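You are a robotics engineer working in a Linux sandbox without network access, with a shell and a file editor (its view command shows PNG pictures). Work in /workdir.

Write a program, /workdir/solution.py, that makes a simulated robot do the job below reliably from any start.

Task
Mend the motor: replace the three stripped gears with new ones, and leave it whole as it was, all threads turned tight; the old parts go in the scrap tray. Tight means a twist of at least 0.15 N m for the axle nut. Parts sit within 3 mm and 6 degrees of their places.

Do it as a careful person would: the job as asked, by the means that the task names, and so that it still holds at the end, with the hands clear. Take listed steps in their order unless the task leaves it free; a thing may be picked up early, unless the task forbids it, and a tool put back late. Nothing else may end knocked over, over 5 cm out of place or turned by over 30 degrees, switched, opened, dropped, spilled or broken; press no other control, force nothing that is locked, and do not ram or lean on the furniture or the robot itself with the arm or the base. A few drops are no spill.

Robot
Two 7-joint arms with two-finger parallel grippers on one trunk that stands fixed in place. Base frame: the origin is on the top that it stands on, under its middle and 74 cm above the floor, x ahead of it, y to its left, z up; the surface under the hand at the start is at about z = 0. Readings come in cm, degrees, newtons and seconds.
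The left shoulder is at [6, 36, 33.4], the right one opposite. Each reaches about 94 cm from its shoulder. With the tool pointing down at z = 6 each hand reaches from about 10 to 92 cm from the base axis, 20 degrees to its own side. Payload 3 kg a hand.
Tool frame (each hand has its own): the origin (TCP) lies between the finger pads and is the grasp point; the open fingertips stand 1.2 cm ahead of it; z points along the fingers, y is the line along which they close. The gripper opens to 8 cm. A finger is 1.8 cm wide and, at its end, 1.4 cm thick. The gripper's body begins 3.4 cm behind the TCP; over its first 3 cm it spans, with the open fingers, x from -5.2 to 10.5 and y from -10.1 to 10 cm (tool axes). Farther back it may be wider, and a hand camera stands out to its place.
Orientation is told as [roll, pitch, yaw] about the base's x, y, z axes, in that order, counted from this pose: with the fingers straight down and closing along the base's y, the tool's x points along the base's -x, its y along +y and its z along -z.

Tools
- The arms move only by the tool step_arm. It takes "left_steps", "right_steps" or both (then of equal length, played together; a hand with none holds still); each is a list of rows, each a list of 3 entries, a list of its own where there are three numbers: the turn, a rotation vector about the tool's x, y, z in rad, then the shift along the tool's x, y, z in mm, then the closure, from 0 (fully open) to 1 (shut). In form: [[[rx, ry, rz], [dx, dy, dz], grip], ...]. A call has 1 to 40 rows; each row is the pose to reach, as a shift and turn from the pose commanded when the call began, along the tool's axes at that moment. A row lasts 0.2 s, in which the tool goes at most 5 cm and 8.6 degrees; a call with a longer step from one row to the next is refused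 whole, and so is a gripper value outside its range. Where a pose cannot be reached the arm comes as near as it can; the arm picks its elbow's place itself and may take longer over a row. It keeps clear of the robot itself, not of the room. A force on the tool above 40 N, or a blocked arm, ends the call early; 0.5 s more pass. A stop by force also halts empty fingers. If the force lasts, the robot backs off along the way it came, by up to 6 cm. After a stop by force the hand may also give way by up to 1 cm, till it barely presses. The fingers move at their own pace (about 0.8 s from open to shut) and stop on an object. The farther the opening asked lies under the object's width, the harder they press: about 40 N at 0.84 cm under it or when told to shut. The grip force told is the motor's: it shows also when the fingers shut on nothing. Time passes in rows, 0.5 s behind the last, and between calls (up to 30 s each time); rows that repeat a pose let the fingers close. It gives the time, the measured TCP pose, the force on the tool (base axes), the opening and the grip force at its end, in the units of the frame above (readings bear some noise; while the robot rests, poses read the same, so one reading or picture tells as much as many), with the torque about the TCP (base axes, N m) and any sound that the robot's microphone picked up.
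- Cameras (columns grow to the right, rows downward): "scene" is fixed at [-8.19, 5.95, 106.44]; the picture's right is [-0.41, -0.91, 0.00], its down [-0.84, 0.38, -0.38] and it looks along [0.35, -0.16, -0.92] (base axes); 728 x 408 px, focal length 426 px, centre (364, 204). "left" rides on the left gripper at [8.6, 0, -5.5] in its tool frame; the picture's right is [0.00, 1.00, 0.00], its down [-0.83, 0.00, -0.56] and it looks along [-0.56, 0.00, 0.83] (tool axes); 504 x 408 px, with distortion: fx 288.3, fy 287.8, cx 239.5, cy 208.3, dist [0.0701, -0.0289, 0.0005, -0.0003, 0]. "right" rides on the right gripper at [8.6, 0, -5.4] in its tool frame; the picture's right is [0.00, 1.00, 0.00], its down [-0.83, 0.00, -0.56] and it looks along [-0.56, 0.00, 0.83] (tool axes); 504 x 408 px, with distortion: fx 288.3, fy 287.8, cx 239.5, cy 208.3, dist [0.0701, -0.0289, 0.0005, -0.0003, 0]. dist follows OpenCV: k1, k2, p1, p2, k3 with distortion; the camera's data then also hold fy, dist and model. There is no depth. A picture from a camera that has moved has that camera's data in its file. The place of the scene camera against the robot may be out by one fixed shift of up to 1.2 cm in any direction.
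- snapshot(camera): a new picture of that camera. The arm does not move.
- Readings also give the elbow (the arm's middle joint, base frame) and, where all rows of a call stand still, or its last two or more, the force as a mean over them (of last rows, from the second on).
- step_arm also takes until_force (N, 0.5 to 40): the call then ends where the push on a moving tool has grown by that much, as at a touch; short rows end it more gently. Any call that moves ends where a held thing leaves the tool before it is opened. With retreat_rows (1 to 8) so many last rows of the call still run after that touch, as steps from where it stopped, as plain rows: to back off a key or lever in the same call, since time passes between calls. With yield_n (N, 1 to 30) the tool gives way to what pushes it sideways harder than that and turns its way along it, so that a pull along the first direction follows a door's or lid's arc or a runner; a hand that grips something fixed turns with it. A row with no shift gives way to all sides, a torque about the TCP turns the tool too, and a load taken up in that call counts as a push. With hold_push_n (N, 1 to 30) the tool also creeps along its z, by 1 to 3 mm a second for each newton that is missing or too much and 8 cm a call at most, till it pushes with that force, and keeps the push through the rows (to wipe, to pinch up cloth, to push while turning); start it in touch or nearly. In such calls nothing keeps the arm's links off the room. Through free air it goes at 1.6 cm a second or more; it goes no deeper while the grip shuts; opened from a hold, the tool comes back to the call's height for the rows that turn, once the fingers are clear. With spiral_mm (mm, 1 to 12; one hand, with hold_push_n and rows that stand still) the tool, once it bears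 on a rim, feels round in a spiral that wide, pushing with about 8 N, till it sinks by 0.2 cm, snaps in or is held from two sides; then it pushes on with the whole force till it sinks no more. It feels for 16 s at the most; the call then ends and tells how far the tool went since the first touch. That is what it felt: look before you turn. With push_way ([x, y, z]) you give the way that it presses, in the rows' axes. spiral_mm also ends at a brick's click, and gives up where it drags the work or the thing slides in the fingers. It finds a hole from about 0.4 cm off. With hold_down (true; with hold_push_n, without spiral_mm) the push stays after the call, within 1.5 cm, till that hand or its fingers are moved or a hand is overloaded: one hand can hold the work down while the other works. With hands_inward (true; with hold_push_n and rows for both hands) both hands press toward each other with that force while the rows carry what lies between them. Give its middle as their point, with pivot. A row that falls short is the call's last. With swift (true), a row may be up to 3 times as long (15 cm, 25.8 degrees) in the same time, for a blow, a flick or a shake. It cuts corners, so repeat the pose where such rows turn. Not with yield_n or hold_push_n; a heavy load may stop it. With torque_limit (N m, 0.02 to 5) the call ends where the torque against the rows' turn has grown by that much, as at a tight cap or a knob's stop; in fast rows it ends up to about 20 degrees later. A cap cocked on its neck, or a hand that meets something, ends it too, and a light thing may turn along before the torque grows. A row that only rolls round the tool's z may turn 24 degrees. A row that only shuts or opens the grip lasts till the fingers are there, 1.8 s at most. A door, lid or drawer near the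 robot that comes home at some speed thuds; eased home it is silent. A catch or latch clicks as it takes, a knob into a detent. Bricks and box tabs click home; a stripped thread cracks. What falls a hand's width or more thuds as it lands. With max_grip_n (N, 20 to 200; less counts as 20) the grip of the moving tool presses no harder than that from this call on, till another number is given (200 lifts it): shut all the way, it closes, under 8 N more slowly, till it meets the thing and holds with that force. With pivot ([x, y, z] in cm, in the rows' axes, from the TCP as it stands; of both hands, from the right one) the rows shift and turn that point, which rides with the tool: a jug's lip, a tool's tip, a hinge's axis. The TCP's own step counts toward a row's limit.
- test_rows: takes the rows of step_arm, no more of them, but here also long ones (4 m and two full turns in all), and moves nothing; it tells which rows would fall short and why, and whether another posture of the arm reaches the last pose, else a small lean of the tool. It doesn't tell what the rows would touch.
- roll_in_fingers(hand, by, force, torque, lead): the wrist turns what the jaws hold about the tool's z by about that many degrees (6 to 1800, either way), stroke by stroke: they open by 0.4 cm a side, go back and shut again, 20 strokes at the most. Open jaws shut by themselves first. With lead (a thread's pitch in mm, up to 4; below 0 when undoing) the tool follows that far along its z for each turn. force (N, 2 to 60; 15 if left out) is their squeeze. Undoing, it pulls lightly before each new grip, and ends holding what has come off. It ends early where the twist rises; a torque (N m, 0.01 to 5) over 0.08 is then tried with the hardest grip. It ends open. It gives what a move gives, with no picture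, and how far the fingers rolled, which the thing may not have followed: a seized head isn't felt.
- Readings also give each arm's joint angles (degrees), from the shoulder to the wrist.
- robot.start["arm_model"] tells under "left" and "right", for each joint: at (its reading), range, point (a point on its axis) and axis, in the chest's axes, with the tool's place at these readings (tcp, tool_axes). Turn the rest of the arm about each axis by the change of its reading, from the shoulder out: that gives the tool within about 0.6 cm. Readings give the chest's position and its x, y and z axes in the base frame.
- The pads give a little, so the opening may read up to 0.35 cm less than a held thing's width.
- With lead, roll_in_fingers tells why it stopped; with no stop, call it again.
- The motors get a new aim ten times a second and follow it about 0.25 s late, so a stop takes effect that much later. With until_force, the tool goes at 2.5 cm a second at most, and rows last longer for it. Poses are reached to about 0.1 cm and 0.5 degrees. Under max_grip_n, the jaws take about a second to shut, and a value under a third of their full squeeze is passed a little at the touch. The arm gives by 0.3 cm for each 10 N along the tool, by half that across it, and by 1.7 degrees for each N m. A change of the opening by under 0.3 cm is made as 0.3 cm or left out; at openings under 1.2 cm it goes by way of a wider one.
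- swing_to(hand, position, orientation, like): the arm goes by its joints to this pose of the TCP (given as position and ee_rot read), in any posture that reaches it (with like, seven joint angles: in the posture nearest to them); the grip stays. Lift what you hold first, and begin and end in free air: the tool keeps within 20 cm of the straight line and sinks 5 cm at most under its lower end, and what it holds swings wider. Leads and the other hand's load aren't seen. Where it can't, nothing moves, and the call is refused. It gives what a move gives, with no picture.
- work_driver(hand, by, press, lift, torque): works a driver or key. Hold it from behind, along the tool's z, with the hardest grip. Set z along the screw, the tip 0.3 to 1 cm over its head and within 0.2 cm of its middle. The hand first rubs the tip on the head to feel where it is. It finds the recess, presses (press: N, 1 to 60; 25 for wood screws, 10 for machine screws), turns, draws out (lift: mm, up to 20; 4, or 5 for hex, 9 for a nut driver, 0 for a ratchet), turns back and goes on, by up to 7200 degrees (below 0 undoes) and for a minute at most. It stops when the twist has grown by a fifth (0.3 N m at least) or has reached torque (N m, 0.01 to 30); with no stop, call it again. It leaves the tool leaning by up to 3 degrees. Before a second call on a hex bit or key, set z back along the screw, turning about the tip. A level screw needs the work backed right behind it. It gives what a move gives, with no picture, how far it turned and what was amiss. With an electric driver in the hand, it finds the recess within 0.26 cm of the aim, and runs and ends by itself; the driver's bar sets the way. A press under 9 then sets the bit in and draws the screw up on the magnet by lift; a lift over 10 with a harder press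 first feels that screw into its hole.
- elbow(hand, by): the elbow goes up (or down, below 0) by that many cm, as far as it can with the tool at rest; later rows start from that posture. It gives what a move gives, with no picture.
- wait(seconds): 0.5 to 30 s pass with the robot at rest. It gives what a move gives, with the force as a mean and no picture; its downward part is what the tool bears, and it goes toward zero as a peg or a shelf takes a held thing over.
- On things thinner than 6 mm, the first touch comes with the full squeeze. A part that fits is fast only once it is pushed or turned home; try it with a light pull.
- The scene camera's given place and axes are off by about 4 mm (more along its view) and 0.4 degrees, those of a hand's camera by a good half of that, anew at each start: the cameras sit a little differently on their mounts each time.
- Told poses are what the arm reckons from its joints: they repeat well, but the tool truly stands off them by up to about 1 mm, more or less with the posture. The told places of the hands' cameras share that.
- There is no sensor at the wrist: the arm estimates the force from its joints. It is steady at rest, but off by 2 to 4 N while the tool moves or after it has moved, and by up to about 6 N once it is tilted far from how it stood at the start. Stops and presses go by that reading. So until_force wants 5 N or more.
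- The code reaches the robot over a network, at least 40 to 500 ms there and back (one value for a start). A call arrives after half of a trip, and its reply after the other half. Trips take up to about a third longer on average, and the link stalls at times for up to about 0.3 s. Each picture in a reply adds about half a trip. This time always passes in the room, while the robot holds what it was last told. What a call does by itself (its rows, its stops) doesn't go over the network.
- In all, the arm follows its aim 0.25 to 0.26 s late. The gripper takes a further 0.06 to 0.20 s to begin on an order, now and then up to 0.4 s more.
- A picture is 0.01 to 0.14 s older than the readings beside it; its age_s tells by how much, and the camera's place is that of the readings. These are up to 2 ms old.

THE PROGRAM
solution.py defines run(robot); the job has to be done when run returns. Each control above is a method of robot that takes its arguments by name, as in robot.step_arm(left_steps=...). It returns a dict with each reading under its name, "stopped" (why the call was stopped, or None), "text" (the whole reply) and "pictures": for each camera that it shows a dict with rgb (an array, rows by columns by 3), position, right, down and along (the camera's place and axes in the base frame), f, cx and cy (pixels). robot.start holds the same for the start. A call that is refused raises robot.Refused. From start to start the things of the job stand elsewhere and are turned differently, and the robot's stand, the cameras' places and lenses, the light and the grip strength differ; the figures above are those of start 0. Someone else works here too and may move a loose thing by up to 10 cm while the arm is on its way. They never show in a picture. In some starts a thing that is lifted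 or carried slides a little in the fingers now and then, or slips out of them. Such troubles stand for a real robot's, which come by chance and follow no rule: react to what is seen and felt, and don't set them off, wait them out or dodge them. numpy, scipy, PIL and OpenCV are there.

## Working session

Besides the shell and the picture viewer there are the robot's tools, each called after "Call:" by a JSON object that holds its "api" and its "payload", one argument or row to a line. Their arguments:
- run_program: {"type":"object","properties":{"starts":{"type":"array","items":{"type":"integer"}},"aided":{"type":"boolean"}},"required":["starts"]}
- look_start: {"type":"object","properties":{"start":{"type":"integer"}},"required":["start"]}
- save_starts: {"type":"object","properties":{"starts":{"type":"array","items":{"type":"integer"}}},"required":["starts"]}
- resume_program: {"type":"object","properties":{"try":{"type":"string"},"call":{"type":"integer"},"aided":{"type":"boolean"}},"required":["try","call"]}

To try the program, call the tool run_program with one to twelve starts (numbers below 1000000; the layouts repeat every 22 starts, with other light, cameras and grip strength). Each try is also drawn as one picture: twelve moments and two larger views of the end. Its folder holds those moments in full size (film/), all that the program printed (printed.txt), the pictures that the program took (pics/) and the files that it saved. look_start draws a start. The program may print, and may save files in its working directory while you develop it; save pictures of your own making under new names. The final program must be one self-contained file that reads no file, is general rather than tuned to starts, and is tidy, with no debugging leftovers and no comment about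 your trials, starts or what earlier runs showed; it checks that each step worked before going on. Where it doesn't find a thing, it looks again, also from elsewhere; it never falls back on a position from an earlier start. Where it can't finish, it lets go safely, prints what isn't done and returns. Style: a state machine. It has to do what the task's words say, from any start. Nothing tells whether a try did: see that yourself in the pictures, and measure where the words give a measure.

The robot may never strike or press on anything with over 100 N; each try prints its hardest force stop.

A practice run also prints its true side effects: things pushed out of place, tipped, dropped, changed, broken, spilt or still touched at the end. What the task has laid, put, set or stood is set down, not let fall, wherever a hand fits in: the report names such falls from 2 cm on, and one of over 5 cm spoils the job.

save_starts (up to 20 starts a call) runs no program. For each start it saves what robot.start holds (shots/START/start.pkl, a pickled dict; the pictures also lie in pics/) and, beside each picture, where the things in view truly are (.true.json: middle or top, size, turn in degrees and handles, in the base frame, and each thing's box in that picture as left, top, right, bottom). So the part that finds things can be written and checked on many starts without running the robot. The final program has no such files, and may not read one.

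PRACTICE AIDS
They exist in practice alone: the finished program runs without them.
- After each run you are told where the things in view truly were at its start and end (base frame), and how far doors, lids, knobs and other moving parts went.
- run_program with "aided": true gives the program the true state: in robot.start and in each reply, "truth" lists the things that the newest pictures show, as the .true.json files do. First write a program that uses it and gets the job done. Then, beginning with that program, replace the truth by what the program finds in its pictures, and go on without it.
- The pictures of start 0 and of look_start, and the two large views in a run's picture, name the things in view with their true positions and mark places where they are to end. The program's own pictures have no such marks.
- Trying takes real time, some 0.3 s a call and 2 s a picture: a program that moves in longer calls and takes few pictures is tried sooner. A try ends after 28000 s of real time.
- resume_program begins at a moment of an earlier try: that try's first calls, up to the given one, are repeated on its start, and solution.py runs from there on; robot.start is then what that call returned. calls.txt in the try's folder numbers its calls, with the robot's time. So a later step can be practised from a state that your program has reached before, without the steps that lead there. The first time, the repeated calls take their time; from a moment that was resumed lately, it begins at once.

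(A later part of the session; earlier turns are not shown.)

View /workdir/v/m6.png

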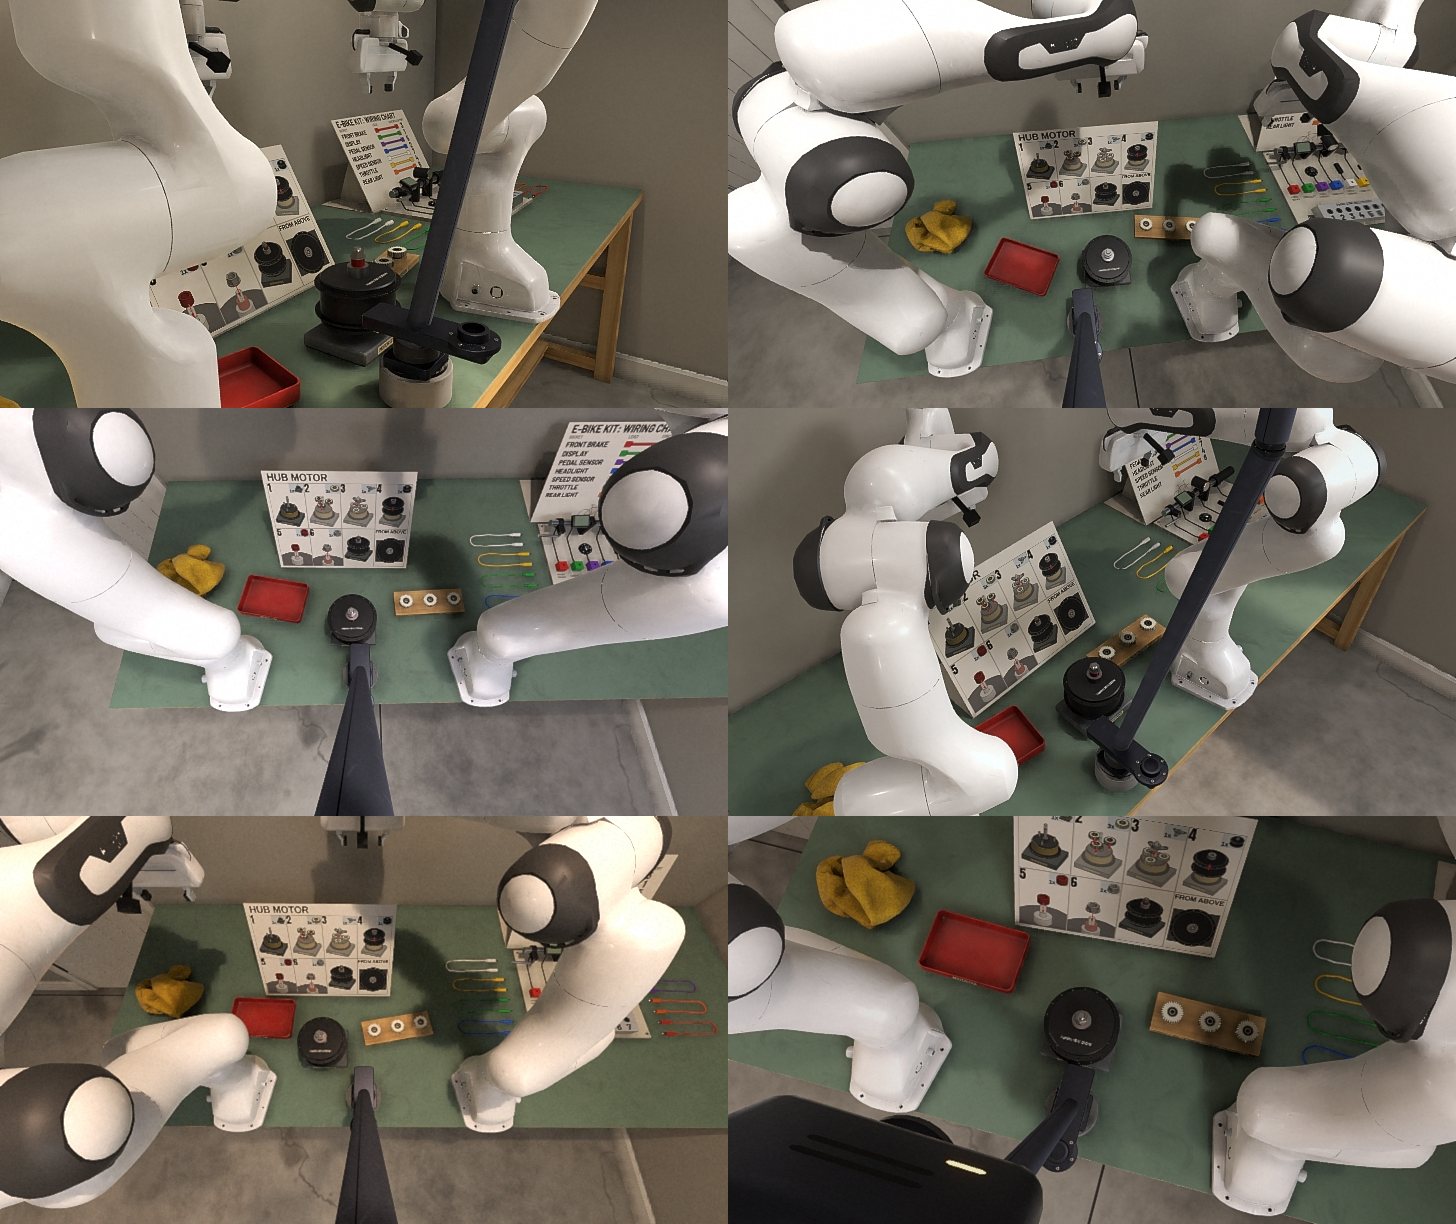

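View /workdir/v/m12.png

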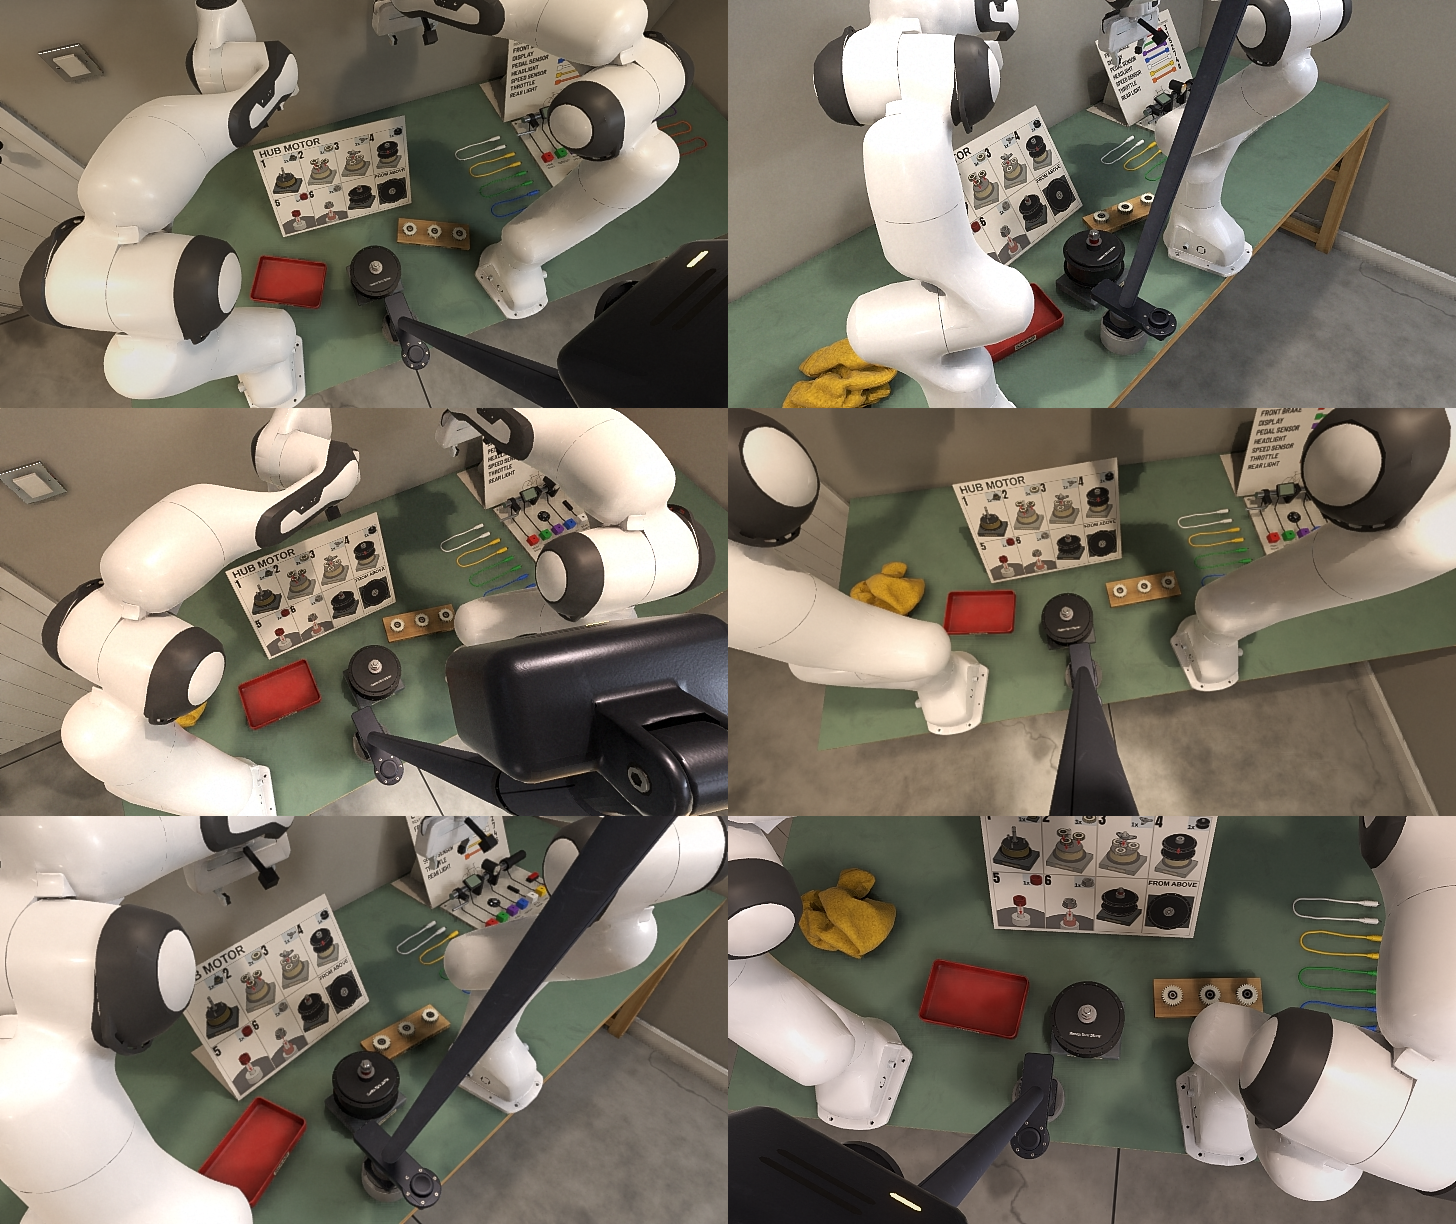

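Call:
{"api": "save_starts", "payload": {
  "starts": [20,21,22,23,24,25,26,27,28,29,30,31,32,33,34,35,36,37,38,39]
}}

```text
shots/20: start.pkl, pics/000_scene.true.json, pics/000_right.true.json, pics/000_left.true.json
shots/21: start.pkl, pics/000_scene.true.json, pics/000_right.true.json, pics/000_left.true.json
shots/22: start.pkl, pics/000_scene.true.json, pics/000_right.true.json, pics/000_left.true.json
shots/23: start.pkl, pics/000_scene.true.json, pics/000_right.true.json, pics/000_left.true.json
shots/24: start.pkl, pics/000_scene.true.json, pics/000_right.true.json, pics/000_left.true.json
shots/25: start.pkl, pics/000_scene.true.json, pics/000_right.true.json, pics/000_left.true.json
shots/26: start.pkl, pics/000_scene.true.json, pics/000_right.true.json, pics/000_left.true.json
shots/27: start.pkl, pics/000_scene.true.json, pics/000_right.true.json, pics/000_left.true.json
shots/28: start.pkl, pics/000_scene.true.json, pics/000_right.true.json, pics/000_left.true.json
shots/29: start.pkl, pics/000_scene.true.json, pics/000_right.true.json, pics/000_left.true.json
shots/30: start.pkl, pics/000_scene.true.json, pics/000_right.true.json, pics/000_left.true.json
shots/31: start.pkl, pics/000_scene.true.json, pics/000_right.true.json, pics/000_left.true.json
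shots/32: start.pkl, pics/000_scene.true.json, pics/000_right.true.json, pics/000_left.true.json
shots/33: start.pkl, pics/000_scene.true.json, pics/000_right.true.json, pics/000_left.true.json
shots/34: start.pkl, pics/000_scene.true.json, pics/000_right.true.json, pics/000_left.true.json
shots/35: start.pkl, pics/000_scene.true.json, pics/000_right.true.json, pics/000_left.true.json
shots/36: start.pkl, pics/000_scene.true.json, pics/000_right.true.json, pics/000_left.true.json
shots/37: start.pkl, pics/000_scene.true.json, pics/000_right.true.json, pics/000_left.true.json
shots/38: start.pkl, pics/000_scene.true.json, pics/000_right.true.json, pics/000_left.true.json
shots/39: start.pkl, pics/000_scene.true.json, pics/000_right.true.json, pics/000_left.true.json
```

```bash
cd /workdir && python3 -c "
import json,pickle
for i in range(40):
    T={}
    for c in ('scene','left','right'):
        d=json.load(open(f'shots/{i}/pics/000_{c}.true.json'))
        for t in d['things']:
            if 'lead' in t['name'] or 'plug' in t['name']: continue
            T.setdefault(t['name'],[]).append(t)
    s=pickle.load(open(f'shots/{i}/start.pkl','rb'))
    g=lambda n:[(t.get('centre',t.get('top'))[:2],t.get('yaw')) for t in T.get(n,[])][:1]
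    print(i,'hub',g('hub shell'),'tray',g('mot scrap'),'gear',[t['centre'][:2] for t in T.get('planet gear',[])],'leaf',g('hub motor leaflet'),s['left_ee_rot'],s['right_ee_rot'],[round(x) for x in s['left_joint angles']],[round(x) for x in s['right_joint angles']], s['pictures']['left']['f'], s['pictures']['left']['rgb'].shape, s['pictures']['right']['f'])
"
```

```text
0 hub [([15.0, -8.0], -90.0)] tray [([23.6, 16.8], -75.0)] gear [[25.6, -20.7], [24.8, -28.2], [24.0, -35.6], [25.6, -20.7], [24.8, -28.2], [24.0, -35.6], [25.6, -20.7], [24.8, -28.2], [24.0, -35.6]] leaf [([44.0, -8.0], -90.0)] [0.0, 0.1, 0.0] [0.0, 0.0, 0.0] [34, 0, 6, 113, 0, 67, 40] [-15, -31, -1, 145, 0, 66, -16] 288.3 (408, 504, 3) 288.3
1 hub [([15.0, -8.0], -90.0)] tray [([21.4, 12.5], -94.0)] gear [[27.3, -22.9], [25.2, -30.1], [23.1, -37.3], [27.3, -22.9], [25.2, -30.1], [23.1, -37.3], [27.3, -22.9], [25.2, -30.1], [23.1, -37.3]] leaf [([44.4, -8.1], -88.0)] [0.0, 0.0, 0.0] [-0.1, 0.0, 0.0] [34, 9, 7, 105, -1, 66, 41] [-15, -49, -2, 154, -1, 75, -15] 288.3 (408, 504, 3) 288.3
2 hub [([15.0, -8.0], -90.0)] tray [([22.0, 15.1], -82.0)] gear [[23.8, -20.5], [23.2, -28.0], [22.5, -35.5], [23.8, -20.5], [23.2, -28.0], [22.5, -35.5], [23.8, -20.5], [23.2, -28.0], [22.5, -35.5]] leaf [([44.2, -6.6], -94.0)] [0.0, 0.1, 0.2] [0.0, 0.0, 0.1] [16, 12, 34, 100, -7, 70, 52] [-21, -39, -2, 145, -1, 74, -22] 288.3 (408, 504, 3) 288.3
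3 hub [([15.0, 2.0], -90.0)] tray [] gear [[21.3, -15.4], [21.0, -22.9], [20.8, -30.3], [21.3, -15.4], [21.0, -22.9], [20.8, -30.3], [21.3, -15.4], [21.0, -22.9], [20.8, -30.3]] leaf [([44.1, 2.6], -75.0)] [0.0, -0.1, 0.0] [0.0, 0.0, 0.0] [10, -8, 5, 111, 1, 77, 15] [0, 14, 0, 92, 0, 74, 0] 288.3 (408, 504, 3) 288.3
4 hub [([15.0, 2.0], -90.0)] tray [([24.6, 22.5], -101.0)] gear [[23.6, -14.4], [22.9, -21.8], [22.2, -29.3], [23.6, -14.4], [22.9, -21.8], [22.2, -29.3], [23.6, -14.4], [22.9, -21.8], [22.2, -29.3]] leaf [([44.0, 2.0], -90.0)] [0.0, 0.0, 0.0] [-0.2, 0.1, 0.1] [16, -8, 5, 113, 1, 75, 21] [4, 1, 2, 106, 0, 73, 6] 288.3 (408, 504, 3) 288.3
5 hub [([15.0, -8.0], -90.0)] tray [([23.1, 17.3], -88.0)] gear [[27.3, -24.5], [25.7, -31.8], [24.0, -39.1], [27.3, -24.5], [25.7, -31.8], [24.0, -39.1], [27.3, -24.5], [25.7, -31.8], [24.0, -39.1]] leaf [([45.1, -6.3], -85.0)] [0.0, 0.0, 0.0] [0.0, 0.0, -0.1] [36, 12, 6, 101, -1, 67, 42] [-17, -32, 0, 147, 0, 65, -17] 288.3 (408, 504, 3) 288.3
6 hub [([15.0, -8.0], -90.0)] tray [] gear [[26.0, -33.6], [27.0, -41.0], [26.0, -33.6], [27.0, -41.0], [26.0, -33.6], [27.0, -41.0]] leaf [([44.4, -8.2], -90.0)] [0.1, 0.0, -0.1] [0.0, 0.0, 0.1] [6, 5, 39, 107, -4, 69, 46] [-23, -36, -2, 145, -1, 70, -24] 288.3 (408, 504, 3) 288.3
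7 hub [([15.0, -8.0], -90.0)] tray [([18.2, 17.6], -115.0)] gear [[27.0, -22.8], [25.7, -30.2], [24.4, -37.6], [27.0, -22.8], [25.7, -30.2], [24.4, -37.6], [27.0, -22.8], [25.7, -30.2], [24.4, -37.6]] leaf [([43.8, -6.0], -91.0)] [0.0, 0.0, 0.0] [0.0, 0.0, 0.0] [44, 9, 3, 94, 0, 77, 48] [-27, -43, -2, 148, -2, 74, -28] 288.3 (408, 504, 3) 288.3
8 hub [([15.0, 2.0], -90.0)] tray [([24.4, 27.1], -101.0)] gear [[22.4, -14.7], [22.7, -22.2], [23.0, -29.7], [22.4, -14.7], [22.7, -22.2], [23.0, -29.7], [22.4, -14.7], [22.7, -22.2], [23.0, -29.7]] leaf [([45.4, 4.9], -91.0)] [0.0, 0.0, 0.0] [0.0, 0.0, 0.0] [8, 8, 5, 103, -1, 69, 14] [14, -8, 5, 114, 1, 74, 18] 288.3 (408, 504, 3) 288.3
9 hub [([15.0, -8.0], -90.0)] tray [] gear [[22.9, -20.7], [22.5, -28.2], [22.1, -35.7], [22.9, -20.7], [22.5, -28.2], [22.1, -35.7], [22.9, -20.7], [22.5, -28.2], [22.1, -35.7]] leaf [([43.0, -7.0], -88.0)] [0.0, 0.0, 0.1] [0.0, 0.0, 0.0] [30, 14, 10, 99, -2, 68, 40] [-9, -46, -3, 148, -2, 77, -11] 288.3 (408, 504, 3) 288.3
10 hub [([15.0, 12.0], -90.0)] tray [([25.0, 32.9], -92.0)] gear [[20.5, -3.2], [21.8, -10.6], [23.2, -18.0], [20.5, -3.2], [21.8, -10.6], [23.2, -18.0], [20.5, -3.2], [21.8, -10.6], [23.2, -18.0]] leaf [([43.3, 12.2], -90.0)] [0.0, 0.0, 0.0] [0.0, 0.0, 0.0] [-13, -45, 2, 147, 1, 78, -12] [28, 18, 7, 89, -2, 72, 35] 288.3 (408, 504, 3) 288.3
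11 hub [([15.0, 2.0], -90.0)] tray [([25.9, 27.8], -91.0)] gear [[23.5, -13.9], [23.6, -21.4], [23.6, -28.9], [23.5, -13.9], [23.6, -21.4], [23.6, -28.9], [23.5, -13.9], [23.6, -21.4], [23.6, -28.9]] leaf [([45.6, 1.9], -85.0)] [0.0, 0.0, 0.0] [0.0, 0.0, 0.1] [8, -20, 9, 134, 3, 65, 16] [4, 3, 5, 104, 0, 72, 9] 288.3 (408, 504, 3) 288.3
12 hub [([15.0, 2.0], -90.0)] tray [([22.1, 25.6], -116.0)] gear [[25.3, -13.2], [22.1, -20.0], [18.9, -26.7], [25.3, -13.2], [22.1, -20.0], [18.9, -26.7], [25.3, -13.2], [22.1, -20.0], [18.9, -26.7]] leaf [([45.1, 2.6], -93.0)] [0.0, 0.0, 0.0] [0.0, 0.0, 0.0] [14, -8, 6, 121, 1, 68, 20] [8, 0, 5, 105, 0, 75, 13] 288.3 (408, 504, 3) 288.3
13 hub [([15.0, -8.0], -90.0)] tray [] gear [[27.0, -25.3], [24.7, -32.5], [22.3, -39.6], [27.0, -25.3], [24.7, -32.5], [22.3, -39.6], [27.0, -25.3], [24.7, -32.5], [22.3, -39.6]] leaf [([44.7, -7.0], -86.0)] [0.0, 0.0, 0.0] [0.0, 0.0, 0.0] [35, 4, 9, 105, -1, 71, 44] [-17, -45, -2, 150, -1, 74, -18] 288.3 (408, 504, 3) 288.3
14 hub [([15.0, -8.0], -90.0)] tray [([22.8, 16.9], -92.0)] gear [[26.3, -21.5], [24.6, -28.8], [22.9, -36.1], [26.3, -21.5], [24.6, -28.8], [22.9, -36.1], [26.3, -21.5], [24.6, -28.8], [22.9, -36.1]] leaf [([43.8, -4.6], -89.0)] [0.0, 0.0, 0.0] [-0.1, 0.0, 0.3] [38, 10, 10, 97, -2, 74, 48] [-14, -29, -2, 131, -1, 78, -16] 288.3 (408, 504, 3) 288.3
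15 hub [([15.0, 2.0], -90.0)] tray [([23.5, 27.6], -98.0)] gear [[23.2, -14.5], [23.5, -22.0], [23.7, -29.5], [23.2, -14.5], [23.5, -22.0], [23.7, -29.5], [23.2, -14.5], [23.5, -22.0], [23.7, -29.5]] leaf [([44.0, 3.9], -87.0)] [0.0, 0.0, 0.0] [0.1, -0.1, 0.0] [6, 5, 3, 98, 0, 77, 9] [10, -10, 6, 119, 1, 70, 15] 288.3 (408, 504, 3) 288.3
16 hub [([15.0, -8.0], -90.0)] tray [([21.7, 16.3], -70.0)] gear [[23.4, -20.8], [22.4, -28.2], [21.5, -35.7], [23.4, -20.8], [22.4, -28.2], [21.5, -35.7], [23.4, -20.8], [22.4, -28.2], [21.5, -35.7]] leaf [([45.3, -7.8], -86.0)] [0.0, 0.0, 0.1] [0.0, 0.0, 0.0] [42, 7, 4, 100, -1, 73, 46] [-26, -44, 0, 155, 0, 70, -27] 288.3 (408, 504, 3) 288.3
17 hub [([15.0, -8.0], -90.0)] tray [([18.6, 15.3], -96.0)] gear [[22.8, -24.4], [23.6, -31.8], [24.4, -39.3], [22.8, -24.4], [23.6, -31.8], [24.4, -39.3], [22.8, -24.4], [23.6, -31.8], [24.4, -39.3]] leaf [([45.2, -6.9], -87.0)] [0.0, 0.0, 0.0] [0.0, 0.1, 0.0] [34, 7, 12, 103, -2, 70, 46] [-17, -31, -2, 132, -1, 78, -18] 288.3 (408, 504, 3) 288.3
18 hub [([15.0, -8.0], -90.0)] tray [([24.2, 14.8], -80.0)] gear [[25.7, -24.9], [25.6, -32.4], [25.6, -39.9], [25.7, -24.9], [25.6, -32.4], [25.6, -39.9], [25.7, -24.9], [25.6, -32.4], [25.6, -39.9]] leaf [([44.5, -5.8], -87.0)] [0.0, 0.0, 0.0] [0.0, 0.0, 0.0] [34, 6, 11, 98, -1, 76, 46] [-2, -44, -5, 141, -3, 83, -5] 288.3 (408, 504, 3) 288.3
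19 hub [([15.0, -8.0], -90.0)] tray [([19.4, 16.0], -109.0)] gear [[25.0, -22.9], [25.2, -30.4], [25.4, -37.9], [25.0, -22.9], [25.2, -30.4], [25.4, -37.9], [25.0, -22.9], [25.2, -30.4], [25.4, -37.9]] leaf [([45.3, -7.0], -96.0)] [0.0, 0.0, -0.1] [0.0, 0.0, 0.0] [39, 5, 6, 103, 0, 72, 44] [-22, -45, -2, 149, -2, 76, -23] 288.3 (408, 504, 3) 288.3
20 hub [([15.0, 2.0], -90.0)] tray [([24.0, 25.9], -94.0)] gear [[22.3, -13.9], [21.3, -21.3], [20.3, -28.7], [22.3, -13.9], [21.3, -21.3], [20.3, -28.7], [22.3, -13.9], [21.3, -21.3], [20.3, -28.7]] leaf [] [0.0, 0.0, 0.1] [0.0, 0.0, 0.1] [2, 3, 5, 98, 0, 79, 7] [5, 4, 4, 111, 0, 65, 9] 288.3 (408, 504, 3) 288.3
21 hub [([15.0, -8.0], -90.0)] tray [([24.0, 13.7], -80.0)] gear [[23.9, -21.7], [25.6, -28.9], [27.4, -36.2], [23.9, -21.7], [25.6, -28.9], [27.4, -36.2], [23.9, -21.7], [25.6, -28.9], [27.4, -36.2]] leaf [([43.9, -4.6], -89.0)] [0.0, 0.0, 0.0] [0.0, 0.2, -0.1] [37, 3, 5, 113, 0, 65, 42] [-12, -36, -2, 145, -1, 72, -13] 288.3 (408, 504, 3) 288.3
22 hub [([15.0, -8.0], -90.0)] tray [([23.6, 16.8], -75.0)] gear [[25.6, -20.7], [24.8, -28.2], [24.0, -35.6], [25.6, -20.7], [24.8, -28.2], [24.0, -35.6], [25.6, -20.7], [24.8, -28.2], [24.0, -35.6]] leaf [([44.0, -8.0], -90.0)] [0.0, 0.0, 0.0] [0.0, 0.0, 0.0] [43, 7, 3, 95, 0, 78, 46] [-20, -30, 0, 147, 0, 63, -20] 288.3 (408, 504, 3) 288.3
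23 hub [([15.0, -8.0], -90.0)] tray [([21.4, 12.5], -94.0)] gear [[27.3, -22.9], [25.2, -30.1], [23.1, -37.3], [27.3, -22.9], [25.2, -30.1], [23.1, -37.3], [27.3, -22.9], [25.2, -30.1], [23.1, -37.3]] leaf [([44.4, -8.1], -88.0)] [0.0, 0.0, 0.0] [0.0, 0.1, 0.2] [38, 5, 6, 105, 0, 70, 44] [-15, -55, -1, 155, -1, 81, -16] 288.3 (408, 504, 3) 288.3
24 hub [([15.0, -8.0], -90.0)] tray [] gear [[23.8, -20.5], [23.2, -28.0], [22.5, -35.5], [23.8, -20.5], [23.2, -28.0], [22.5, -35.5], [23.8, -20.5], [23.2, -28.0], [22.5, -35.5]] leaf [([44.2, -6.6], -94.0)] [0.0, 0.0, 0.0] [0.0, 0.0, 0.1] [33, 20, 4, 86, -1, 74, 37] [-14, -59, -3, 155, -2, 84, -15] 288.3 (408, 504, 3) 288.3
25 hub [([15.0, 2.0], -90.0)] tray [] gear [[21.3, -15.4], [21.0, -22.9], [20.8, -30.3], [21.3, -15.4], [21.0, -22.9], [20.8, -30.3], [21.3, -15.4], [21.0, -22.9], [20.8, -30.3]] leaf [([44.1, 2.6], -75.0)] [0.0, 0.0, 0.0] [0.0, 0.0, 0.0] [13, 3, 6, 111, 0, 66, 19] [-1, 14, 1, 96, 0, 70, 0] 288.3 (408, 504, 3) 288.3
26 hub [([15.0, 2.0], -90.0)] tray [([24.6, 22.5], -101.0)] gear [[23.6, -14.4], [22.9, -21.8], [22.2, -29.3], [23.6, -14.4], [22.9, -21.8], [22.2, -29.3], [23.6, -14.4], [22.9, -21.8], [22.2, -29.3]] leaf [([44.0, 2.0], -90.0)] [0.0, 0.0, 0.0] [0.0, 0.0, 0.0] [10, -3, 6, 112, 0, 71, 15] [6, -7, 5, 115, 1, 71, 10] 288.3 (408, 504, 3) 288.3
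27 hub [([15.0, -8.0], -90.0)] tray [([23.1, 17.3], -88.0)] gear [[27.3, -24.5], [25.6, -31.8], [24.0, -39.1], [27.3, -24.5], [25.6, -31.8], [24.0, -39.1], [27.3, -24.5], [25.6, -31.8], [24.0, -39.1]] leaf [([45.1, -6.3], -85.0)] [0.0, 0.0, 0.0] [0.1, 0.0, 0.0] [57, 18, -21, 90, 7, 73, 35] [-22, -31, -3, 132, -1, 79, -24] 288.3 (408, 504, 3) 288.3
28 hub [([15.0, -8.0], -90.0)] tray [([20.5, 17.9], -106.0)] gear [[24.9, -26.1], [26.0, -33.6], [27.0, -41.0], [24.9, -26.1], [26.0, -33.6], [27.0, -41.0], [24.9, -26.1], [26.0, -33.6], [27.0, -41.0]] leaf [([44.4, -8.2], -90.0)] [0.0, 0.0, 0.0] [0.0, 0.0, 0.0] [31, 6, 9, 96, -1, 78, 40] [-7, -42, -2, 144, -2, 79, -9] 288.3 (408, 504, 3) 288.3
29 hub [([15.0, -8.0], -90.0)] tray [([18.2, 17.6], -115.0)] gear [[27.0, -22.8], [25.7, -30.2], [24.4, -37.6], [27.0, -22.8], [25.7, -30.2], [24.4, -37.6], [27.0, -22.8], [25.7, -30.2], [24.4, -37.6]] leaf [([43.8, -6.0], -91.0)] [0.1, -0.1, 0.1] [0.0, 0.0, 0.0] [31, 13, 5, 94, -1, 73, 36] [-22, -28, -2, 138, -1, 70, -24] 288.3 (408, 504, 3) 288.3
30 hub [([15.0, 2.0], -90.0)] tray [([24.4, 27.1], -101.0)] gear [[22.4, -14.7], [22.7, -22.2], [23.0, -29.7], [22.4, -14.7], [22.7, -22.2], [23.0, -29.7], [22.4, -14.7], [22.7, -22.2], [23.0, -29.7]] leaf [([45.4, 4.9], -91.0)] [0.0, 0.0, 0.0] [0.0, 0.0, 0.0] [12, -7, 5, 118, 1, 69, 17] [4, -18, 5, 134, 2, 63, 8] 288.3 (408, 504, 3) 288.3
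31 hub [([15.0, -8.0], -90.0)] tray [] gear [[22.9, -20.7], [22.5, -28.2], [22.1, -35.7], [22.9, -20.7], [22.5, -28.2], [22.1, -35.7], [22.9, -20.7], [22.5, -28.2], [22.1, -35.7]] leaf [([43.0, -7.0], -88.0)] [0.0, 0.0, -0.1] [0.0, 0.0, 0.1] [35, 5, 9, 102, -1, 73, 45] [-12, -38, -4, 141, -2, 77, -14] 288.3 (408, 504, 3) 288.3
32 hub [([15.0, 12.0], -90.0)] tray [] gear [[20.5, -3.2], [21.8, -10.6], [23.2, -18.0], [20.5, -3.2], [21.8, -10.6], [23.2, -18.0], [20.5, -3.2], [21.8, -10.6], [23.2, -18.0]] leaf [([43.3, 12.2], -90.0)] [0.0, 0.0, 0.0] [0.0, -0.1, 0.0] [-17, -32, 1, 143, 0, 69, -17] [43, 9, 5, 95, -1, 76, 47] 288.3 (408, 504, 3) 288.3
33 hub [([15.0, 2.0], -90.0)] tray [([25.9, 27.8], -91.0)] gear [[23.5, -13.9], [23.5, -21.4], [23.6, -28.9], [23.5, -13.9], [23.5, -21.4], [23.6, -28.9], [23.5, -13.9], [23.5, -21.4], [23.6, -28.9]] leaf [] [0.0, 0.0, 0.0] [0.0, 0.0, 0.0] [4, 1, 6, 101, 0, 77, 10] [4, -2, 5, 112, 0, 70, 9] 288.3 (408, 504, 3) 288.3
34 hub [([15.0, 2.0], -90.0)] tray [([22.1, 25.6], -116.0)] gear [[25.3, -13.2], [22.1, -20.0], [18.9, -26.7], [25.3, -13.2], [22.1, -20.0], [18.9, -26.7], [25.3, -13.2], [22.1, -20.0], [18.9, -26.7]] leaf [([45.1, 2.6], -93.0)] [0.1, 0.0, 0.0] [0.0, -0.1, 0.0] [6, -15, 5, 123, 1, 72, 10] [8, -2, 5, 105, 0, 77, 12] 288.3 (408, 504, 3) 288.3
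35 hub [([15.0, -8.0], -90.0)] tray [] gear [[27.0, -25.3], [24.7, -32.5], [22.3, -39.6], [27.0, -25.3], [24.7, -32.5], [22.3, -39.6], [27.0, -25.3], [24.7, -32.5], [22.3, -39.6]] leaf [([44.7, -7.0], -86.0)] [0.1, 0.1, 0.0] [0.0, 0.0, -0.1] [38, 4, 5, 106, 0, 70, 44] [-23, -37, -1, 146, -1, 71, -23] 288.3 (408, 504, 3) 288.3
36 hub [([15.0, -8.0], -90.0)] tray [([22.8, 16.9], -92.0)] gear [[26.3, -21.5], [24.6, -28.8], [22.8, -36.1], [26.3, -21.5], [24.6, -28.8], [22.8, -36.1], [26.3, -21.5], [24.6, -28.8], [22.8, -36.1]] leaf [([43.8, -4.6], -89.0)] [0.0, 0.0, 0.0] [0.0, 0.0, 0.0] [36, 0, 5, 103, 0, 77, 41] [-13, -32, -2, 137, -1, 75, -15] 288.3 (408, 504, 3) 288.3
37 hub [([15.0, 2.0], -90.0)] tray [([23.4, 27.6], -97.0)] gear [[23.2, -14.5], [23.5, -22.0], [23.8, -29.5], [23.2, -14.5], [23.5, -22.0], [23.8, -29.5], [23.2, -14.5], [23.5, -22.0], [23.8, -29.5]] leaf [([44.0, 3.9], -87.0)] [0.0, 0.0, 0.0] [0.0, 0.0, 0.1] [14, -1, 4, 115, 0, 66, 18] [5, -16, 4, 124, 1, 73, 8] 288.3 (408, 504, 3) 288.3
38 hub [([15.0, -8.0], -90.0)] tray [([21.7, 16.3], -70.0)] gear [[23.4, -20.8], [22.4, -28.2], [21.5, -35.7], [23.4, -20.8], [22.4, -28.2], [21.5, -35.7], [23.4, -20.8], [22.4, -28.2], [21.5, -35.7]] leaf [([45.3, -7.8], -86.0)] [0.1, 0.1, 0.1] [0.0, 0.0, 0.1] [41, 7, 6, 95, -1, 78, 46] [-17, -38, -2, 146, -1, 72, -19] 288.3 (408, 504, 3) 288.3
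39 hub [([15.0, -8.0], -90.0)] tray [([18.6, 15.3], -96.0)] gear [[22.8, -24.4], [23.6, -31.8], [24.4, -39.3], [22.8, -24.4], [23.6, -31.8], [24.4, -39.3], [22.8, -24.4], [23.6, -31.8], [24.4, -39.3]] leaf [([45.2, -6.9], -87.0)] [0.0, 0.0, 0.0] [0.0, 0.0, 0.0] [33, 10, 7, 103, -1, 67, 40] [-14, -36, -2, 141, -1, 75, -15] 288.3 (408, 504, 3) 288.3
```

```bash
cd /workdir && python3 -c "
import json,pickle, numpy as np
names=set()
for i in range(40):
    s=pickle.load(open(f'shots/{i}/start.pkl','rb'))
    for c in ('scene','left','right'):
        d=json.load(open(f'shots/{i}/pics/000_{c}.true.json'))
        for t in d['things']: names.add(t['name'])
    p=s['pictures']['left']; q=s['pictures']['scene']
    print(i, np.round(p['position']-np.array(s['left_position']),2), p['along'], p['f'],p['cx'],p['cy'],p.get('dist'), '| scene',q['position'],q['f'],q['rgb'].shape,q.get('dist'))
print(names)
"
```

```text
0 [-8.52  0.18  5.52] [ 5.617e-01 -6.000e-04 -8.273e-01] 288.3 239.5 208.3 [ 0.0701 -0.0289  0.0005 -0.0003  0.    ] | scene [ -8.19   5.95 106.44] 426.1 (408, 728, 3) None
1 [-8.72  0.04  5.52] [ 5.621e-01 -5.000e-04 -8.271e-01] 288.3 239.5 208.3 [ 0.0701 -0.0289  0.0005 -0.0003  0.    ] | scene [ -6.64   3.28 101.28] 560.5 (408, 728, 3) None
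2 [-8.55 -0.14  5.5 ] [ 0.5625  0.0012 -0.8268] 288.3 239.5 208.3 [ 0.0701 -0.0289  0.0005 -0.0003  0.    ] | scene [-10.46  40.82  88.14] 430.1 (408, 728, 3) None
3 [-8.62 -0.15  5.51] [ 5.629e-01 -3.000e-04 -8.265e-01] 288.3 239.5 208.3 [ 0.0701 -0.0289  0.0005 -0.0003  0.    ] | scene [-30.97  45.07  88.43] 475.4 (408, 728, 3) None
4 [-8.63 -0.17  5.53] [ 5.636e-01 -7.000e-04 -8.261e-01] 288.3 239.5 208.3 [ 0.0701 -0.0289  0.0005 -0.0003  0.    ] | scene [-10.58   0.25 109.54] 448.1 (408, 728, 3) None
5 [-8.44  0.05  5.48] [ 5.621e-01 -8.000e-04 -8.270e-01] 288.3 239.5 208.3 [ 0.0701 -0.0289  0.0005 -0.0003  0.    ] | scene [ -4.98 -21.5  105.6 ] 498.5 (408, 728, 3) None
6 [-8.49 -0.12  5.49] [ 0.5627  0.0018 -0.8266] 288.3 239.5 208.3 [ 0.0701 -0.0289  0.0005 -0.0003  0.    ] | scene [-32.17  60.29  45.15] 560.5 (408, 728, 3) None
7 [-8.5  -0.1   5.51] [ 0.5621  0.0013 -0.8272] 288.3 239.5 208.3 [ 0.0701 -0.0289  0.0005 -0.0003  0.    ] | scene [-9.01 -0.8  88.24] 285.6 (408, 728, 3) None
8 [-8.51 -0.14  5.5 ] [ 5.630e-01  3.000e-04 -8.264e-01] 288.3 239.5 208.3 [ 0.0701 -0.0289  0.0005 -0.0003  0.    ] | scene [-10.24  -0.15  87.29] 284.6 (408, 728, 3) None
9 [-8.46 -0.14  5.44] [ 5.624e-01  1.000e-04 -8.269e-01] 288.3 239.5 208.3 [ 0.0701 -0.0289  0.0005 -0.0003  0.    ] | scene [-39.25  49.   109.05] 560.5 (408, 728, 3) None
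10 [-8.39 -0.01  5.5 ] [ 5.628e-01 -2.000e-04 -8.266e-01] 288.3 239.5 208.3 [ 0.0701 -0.0289  0.0005 -0.0003  0.    ] | scene [-9.92 -0.   87.49] 281.0 (408, 728, 3) None
11 [-8.73  0.03  5.53] [ 5.611e-01  3.000e-04 -8.277e-01] 288.3 239.5 208.3 [ 0.0701 -0.0289  0.0005 -0.0003  0.    ] | scene [ -7.72  -6.26 109.88] 560.5 (408, 728, 3) None
12 [-8.38 -0.03  5.53] [ 5.614e-01 -5.000e-04 -8.276e-01] 288.3 239.5 208.3 [ 0.0701 -0.0289  0.0005 -0.0003  0.    ] | scene [ -9.41  13.79 107.57] 364.1 (408, 728, 3) None
13 [-8.46  0.16  5.5 ] [ 0.5621 -0.0011 -0.8271] 288.3 239.5 208.3 [ 0.0701 -0.0289  0.0005 -0.0003  0.    ] | scene [-45.53  62.94  94.19] 560.5 (408, 728, 3) None
14 [-8.48  0.13  5.51] [ 0.5624 -0.0012 -0.8269] 288.3 239.5 208.3 [ 0.0701 -0.0289  0.0005 -0.0003  0.    ] | scene [-12.03   8.81 109.16] 395.1 (408, 728, 3) None
15 [-8.62  0.13  5.5 ] [ 0.5616  0.0013 -0.8274] 288.3 239.5 208.3 [ 0.0701 -0.0289  0.0005 -0.0003  0.    ] | scene [-10.3   -0.89  87.29] 299.8 (408, 728, 3) None
16 [-8.42 -0.02  5.49] [ 5.616e-01  1.000e-04 -8.274e-01] 288.3 239.5 208.3 [ 0.0701 -0.0289  0.0005 -0.0003  0.    ] | scene [-23.48  27.84  90.36] 463.5 (408, 728, 3) None
17 [-8.71  0.04  5.51] [ 5.623e-01 -1.000e-04 -8.270e-01] 288.3 239.5 208.3 [ 0.0701 -0.0289  0.0005 -0.0003  0.    ] | scene [ -8.53 -10.68 111.52] 560.5 (408, 728, 3) None
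18 [-8.52  0.18  5.52] [ 0.5614  0.0013 -0.8276] 288.3 239.5 208.3 [ 0.0701 -0.0289  0.0005 -0.0003  0.    ] | scene [-10.21  -0.82  87.33] 328.0 (408, 728, 3) None
19 [-8.7   0.    5.51] [ 5.640e-01 -2.000e-04 -8.258e-01] 288.3 239.5 208.3 [ 0.0701 -0.0289  0.0005 -0.0003  0.    ] | scene [ -7.9   -8.06 107.3 ] 560.5 (408, 728, 3) None
20 [-8.47  0.14  5.5 ] [ 5.617e-01  7.000e-04 -8.274e-01] 288.3 239.5 208.3 [ 0.0701 -0.0289  0.0005 -0.0003  0.    ] | scene [-10.01   0.47  87.44] 335.2 (408, 728, 3) None
21 [-8.41 -0.04  5.52] [ 0.5619  0.0009 -0.8272] 288.3 239.5 208.3 [ 0.0701 -0.0289  0.0005 -0.0003  0.    ] | scene [-13.25 -11.4  103.79] 467.1 (408, 728, 3) None
22 [-8.72 -0.04  5.52] [ 0.5628  0.0012 -0.8267] 288.3 239.5 208.3 [ 0.0701 -0.0289  0.0005 -0.0003  0.    ] | scene [-10.27  -1.63  87.41] 271.3 (408, 728, 3) None
23 [-8.47 -0.16  5.5 ] [ 5.630e-01  6.000e-04 -8.265e-01] 288.3 239.5 208.3 [ 0.0701 -0.0289  0.0005 -0.0003  0.    ] | scene [-19.96  13.49 132.4 ] 560.5 (408, 728, 3) None
24 [-8.47  0.13  5.49] [ 5.618e-01 -3.000e-04 -8.272e-01] 288.3 239.5 208.3 [ 0.0701 -0.0289  0.0005 -0.0003  0.    ] | scene [-16.16  42.86  77.94] 471.7 (408, 728, 3) None
25 [-8.5   0.15  5.49] [ 0.5618  0.0014 -0.8273] 288.3 239.5 208.3 [ 0.0701 -0.0289  0.0005 -0.0003  0.    ] | scene [-31.    47.45  85.41] 509.4 (408, 728, 3) None
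26 [-8.62  0.11  5.52] [ 5.624e-01 -3.000e-04 -8.268e-01] 288.3 239.5 208.3 [ 0.0701 -0.0289  0.0005 -0.0003  0.    ] | scene [-9.67 -0.87 87.71] 255.3 (408, 728, 3) None
27 [-8.44  0.1   5.51] [ 0.5607  0.001  -0.828 ] 288.3 239.5 208.3 [ 0.0701 -0.0289  0.0005 -0.0003  0.    ] | scene [-26.45  37.82  82.45] 455.6 (408, 728, 3) None
28 [-8.64  0.16  5.51] [ 5.640e-01 -5.000e-04 -8.258e-01] 288.3 239.5 208.3 [ 0.0701 -0.0289  0.0005 -0.0003  0.    ] | scene [ -9.08 -10.63 104.69] 395.8 (408, 728, 3) None
29 [-8.65 -0.12  5.48] [ 0.5633  0.0024 -0.8263] 288.3 239.5 208.3 [ 0.0701 -0.0289  0.0005 -0.0003  0.    ] | scene [-24.13  44.63 126.76] 512.8 (408, 728, 3) None
30 [-8.51 -0.17  5.5 ] [ 5.625e-01  6.000e-04 -8.268e-01] 288.3 239.5 208.3 [ 0.0701 -0.0289  0.0005 -0.0003  0.    ] | scene [-9.35  1.54 88.06] 268.6 (408, 728, 3) None
31 [-8.74  0.11  5.51] [ 0.5619  0.0009 -0.8272] 288.3 239.5 208.3 [ 0.0701 -0.0289  0.0005 -0.0003  0.    ] | scene [-30.    45.39  73.61] 456.8 (408, 728, 3) None
32 [-8.73 -0.05  5.51] [ 0.5626  0.     -0.8267] 288.3 239.5 208.3 [ 0.0701 -0.0289  0.0005 -0.0003  0.    ] | scene [-55.71 -60.89  85.89] 560.5 (408, 728, 3) None
33 [-8.64  0.16  5.49] [ 5.632e-01  4.000e-04 -8.263e-01] 288.3 239.5 208.3 [ 0.0701 -0.0289  0.0005 -0.0003  0.    ] | scene [-10.12   1.17  87.43] 314.4 (408, 728, 3) None
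34 [-8.59 -0.18  5.5 ] [ 5.632e-01  6.000e-04 -8.263e-01] 288.3 239.5 208.3 [ 0.0701 -0.0289  0.0005 -0.0003  0.    ] | scene [ -9.98   3.87 108.87] 426.0 (408, 728, 3) None
35 [-8.63 -0.08  5.51] [ 0.5608  0.0016 -0.828 ] 288.3 239.5 208.3 [ 0.0701 -0.0289  0.0005 -0.0003  0.    ] | scene [-24.83  47.69  70.05] 457.6 (408, 728, 3) None
36 [-8.49  0.17  5.5 ] [ 0.5627  0.0009 -0.8266] 288.3 239.5 208.3 [ 0.0701 -0.0289  0.0005 -0.0003  0.    ] | scene [-10.51  -1.95  87.32] 316.9 (408, 728, 3) None
37 [-8.72 -0.08  5.48] [ 0.5628 -0.0009 -0.8265] 288.3 239.5 208.3 [ 0.0701 -0.0289  0.0005 -0.0003  0.    ] | scene [ -7.15  -5.91 106.57] 402.4 (408, 728, 3) None
38 [-8.41 -0.06  5.54] [ 0.5618  0.002  -0.8273] 288.3 239.5 208.3 [ 0.0701 -0.0289  0.0005 -0.0003  0.    ] | scene [ -7.45   7.4  106.04] 400.2 (408, 728, 3) None
39 [-8.47 -0.08  5.5 ] [ 0.5634 -0.0009 -0.8262] 288.3 239.5 208.3 [ 0.0701 -0.0289  0.0005 -0.0003  0.    ] | scene [ -8.02   0.97 105.04] 381.8 (408, 728, 3) None
{'blue lead', 'axle spacer', 'gear board', 'yellow lead', 'hub shell', 'yellow t-shirt', 'planet gear', 'white lead', 'green plug', 'scrap tray', 'green lead', 'axle nut', 'white plug', 'yellow plug', 'mot scrap', 'hub motor leaflet'}
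```

```bash
mkdir -p /workdir/dev && cd /workdir && cat > dev/base.py <<'EOF'
import numpy as np, cv2, pickle
from scipy.spatial.transform import Rotation as Rot

R0 = np.diag([-1.0, 1.0, -1.0])
def rot_of(rpy):
    return Rot.from_euler('xyz', rpy, degrees=True).as_matrix() @ R0
def down(yaw, pitch=0, roll=0):
    return rot_of([roll, pitch, yaw])

class Arm:
    def __init__(self, bot, name):
        self.bot, self.name = bot, name
        self.grip = 0.0
        self.sync()
    def sync(self):
        self.p, self.R = self.pos(), self.rot()
    def rd(self, k): return self.bot.last[self.name + '_' + k]
    def pos(self): return np.array(self.rd('position'), float)
    def rot(self): return rot_of(self.rd('ee_rot'))
    def rows(self, pts, step=4.0, turn=7.5):
        rows = []
        p0, R0_ = self.p, self.R
        for p, R, g in pts:
            rv = Rot.from_matrix(R0_.T @ R).as_rotvec()
            n = max(1, int(np.ceil(max(np.linalg.norm(p - p0) / step, np.degrees(np.linalg.norm(rv)) / turn))))
            for i in range(1, n + 1):
                pi = p0 + (p - p0) * i / n
                Ri = R0_ @ Rot.from_rotvec(rv * i / n).as_matrix()
                rows.append((pi, Ri, g))
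            p0, R0_ = p, R
        return rows
    def enc(self, rows):
        return [[Rot.from_matrix(self.R.T @ R).as_rotvec().tolist(), (10 * self.R.T @ (p - self.p)).tolist(), float(g)] for p, R, g in rows]
    def play(self, rows, **kw):
        while rows:
            part, rows = rows[:20], rows[20:]
            r = self.bot.call('step_arm', **{self.name + '_steps': self.enc(part)}, **kw)
            self.grip = part[-1][2]
            if r['stopped']:
                self.sync(); return r
            self.p, self.R = part[-1][0], part[-1][1]
        return r
    def go(self, p=None, R=None, g=None, step=4.0, turn=7.5, hold=0, **kw):
        p = self.p if p is None else np.array(p, float)
        R = self.R if R is None else R
        g = self.grip if g is None else g
        rows = self.rows([(p, R, g)], step, turn)
        return self.play(rows + [rows[-1]] * hold, **kw)

class Bot:
    def __init__(self, robot):
        self.robot = robot; self.last = dict(robot.start); self.n = 0
        self.L, self.Rr = Arm(self, 'left'), Arm(self, 'right')
    def call(self, name, **kw):
        r = getattr(self.robot, name)(**kw)
        self.last.update(r); self.n += 1
        print('##', self.n, name, {k: v for k, v in kw.items() if 'steps' not in k}, list(r.get('pictures', {})))
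        print(r['text'])
        return r
EOF
cat > solution.py <<'EOF'
import sys; sys.path.insert(0,'/workdir/dev')
from base import *
def run(robot):
    b=Bot(robot); L=b.L
    print(robot.start.get('truth'))
    print(dir(robot))
    r=L.go([30,2,30],down(0,-15))
    print(r.keys())
    L.go([33,-2,24],down(0,-20))
    L.go([33,-16,24],down(0,-20))
    L.go([31,-2,16],down(0,-20))
    L.go([31,2,30],down(0,0))
    L.go([15,-8,28],down(-70))
    L.go([15,-8,20],down(-70))
    r=b.call('snapshot',camera='left')
    print(r.keys())
    print(r.get('truth'))
    L.go([15,-8,30],down(-70))
EOF
```

```text
(no output)
```

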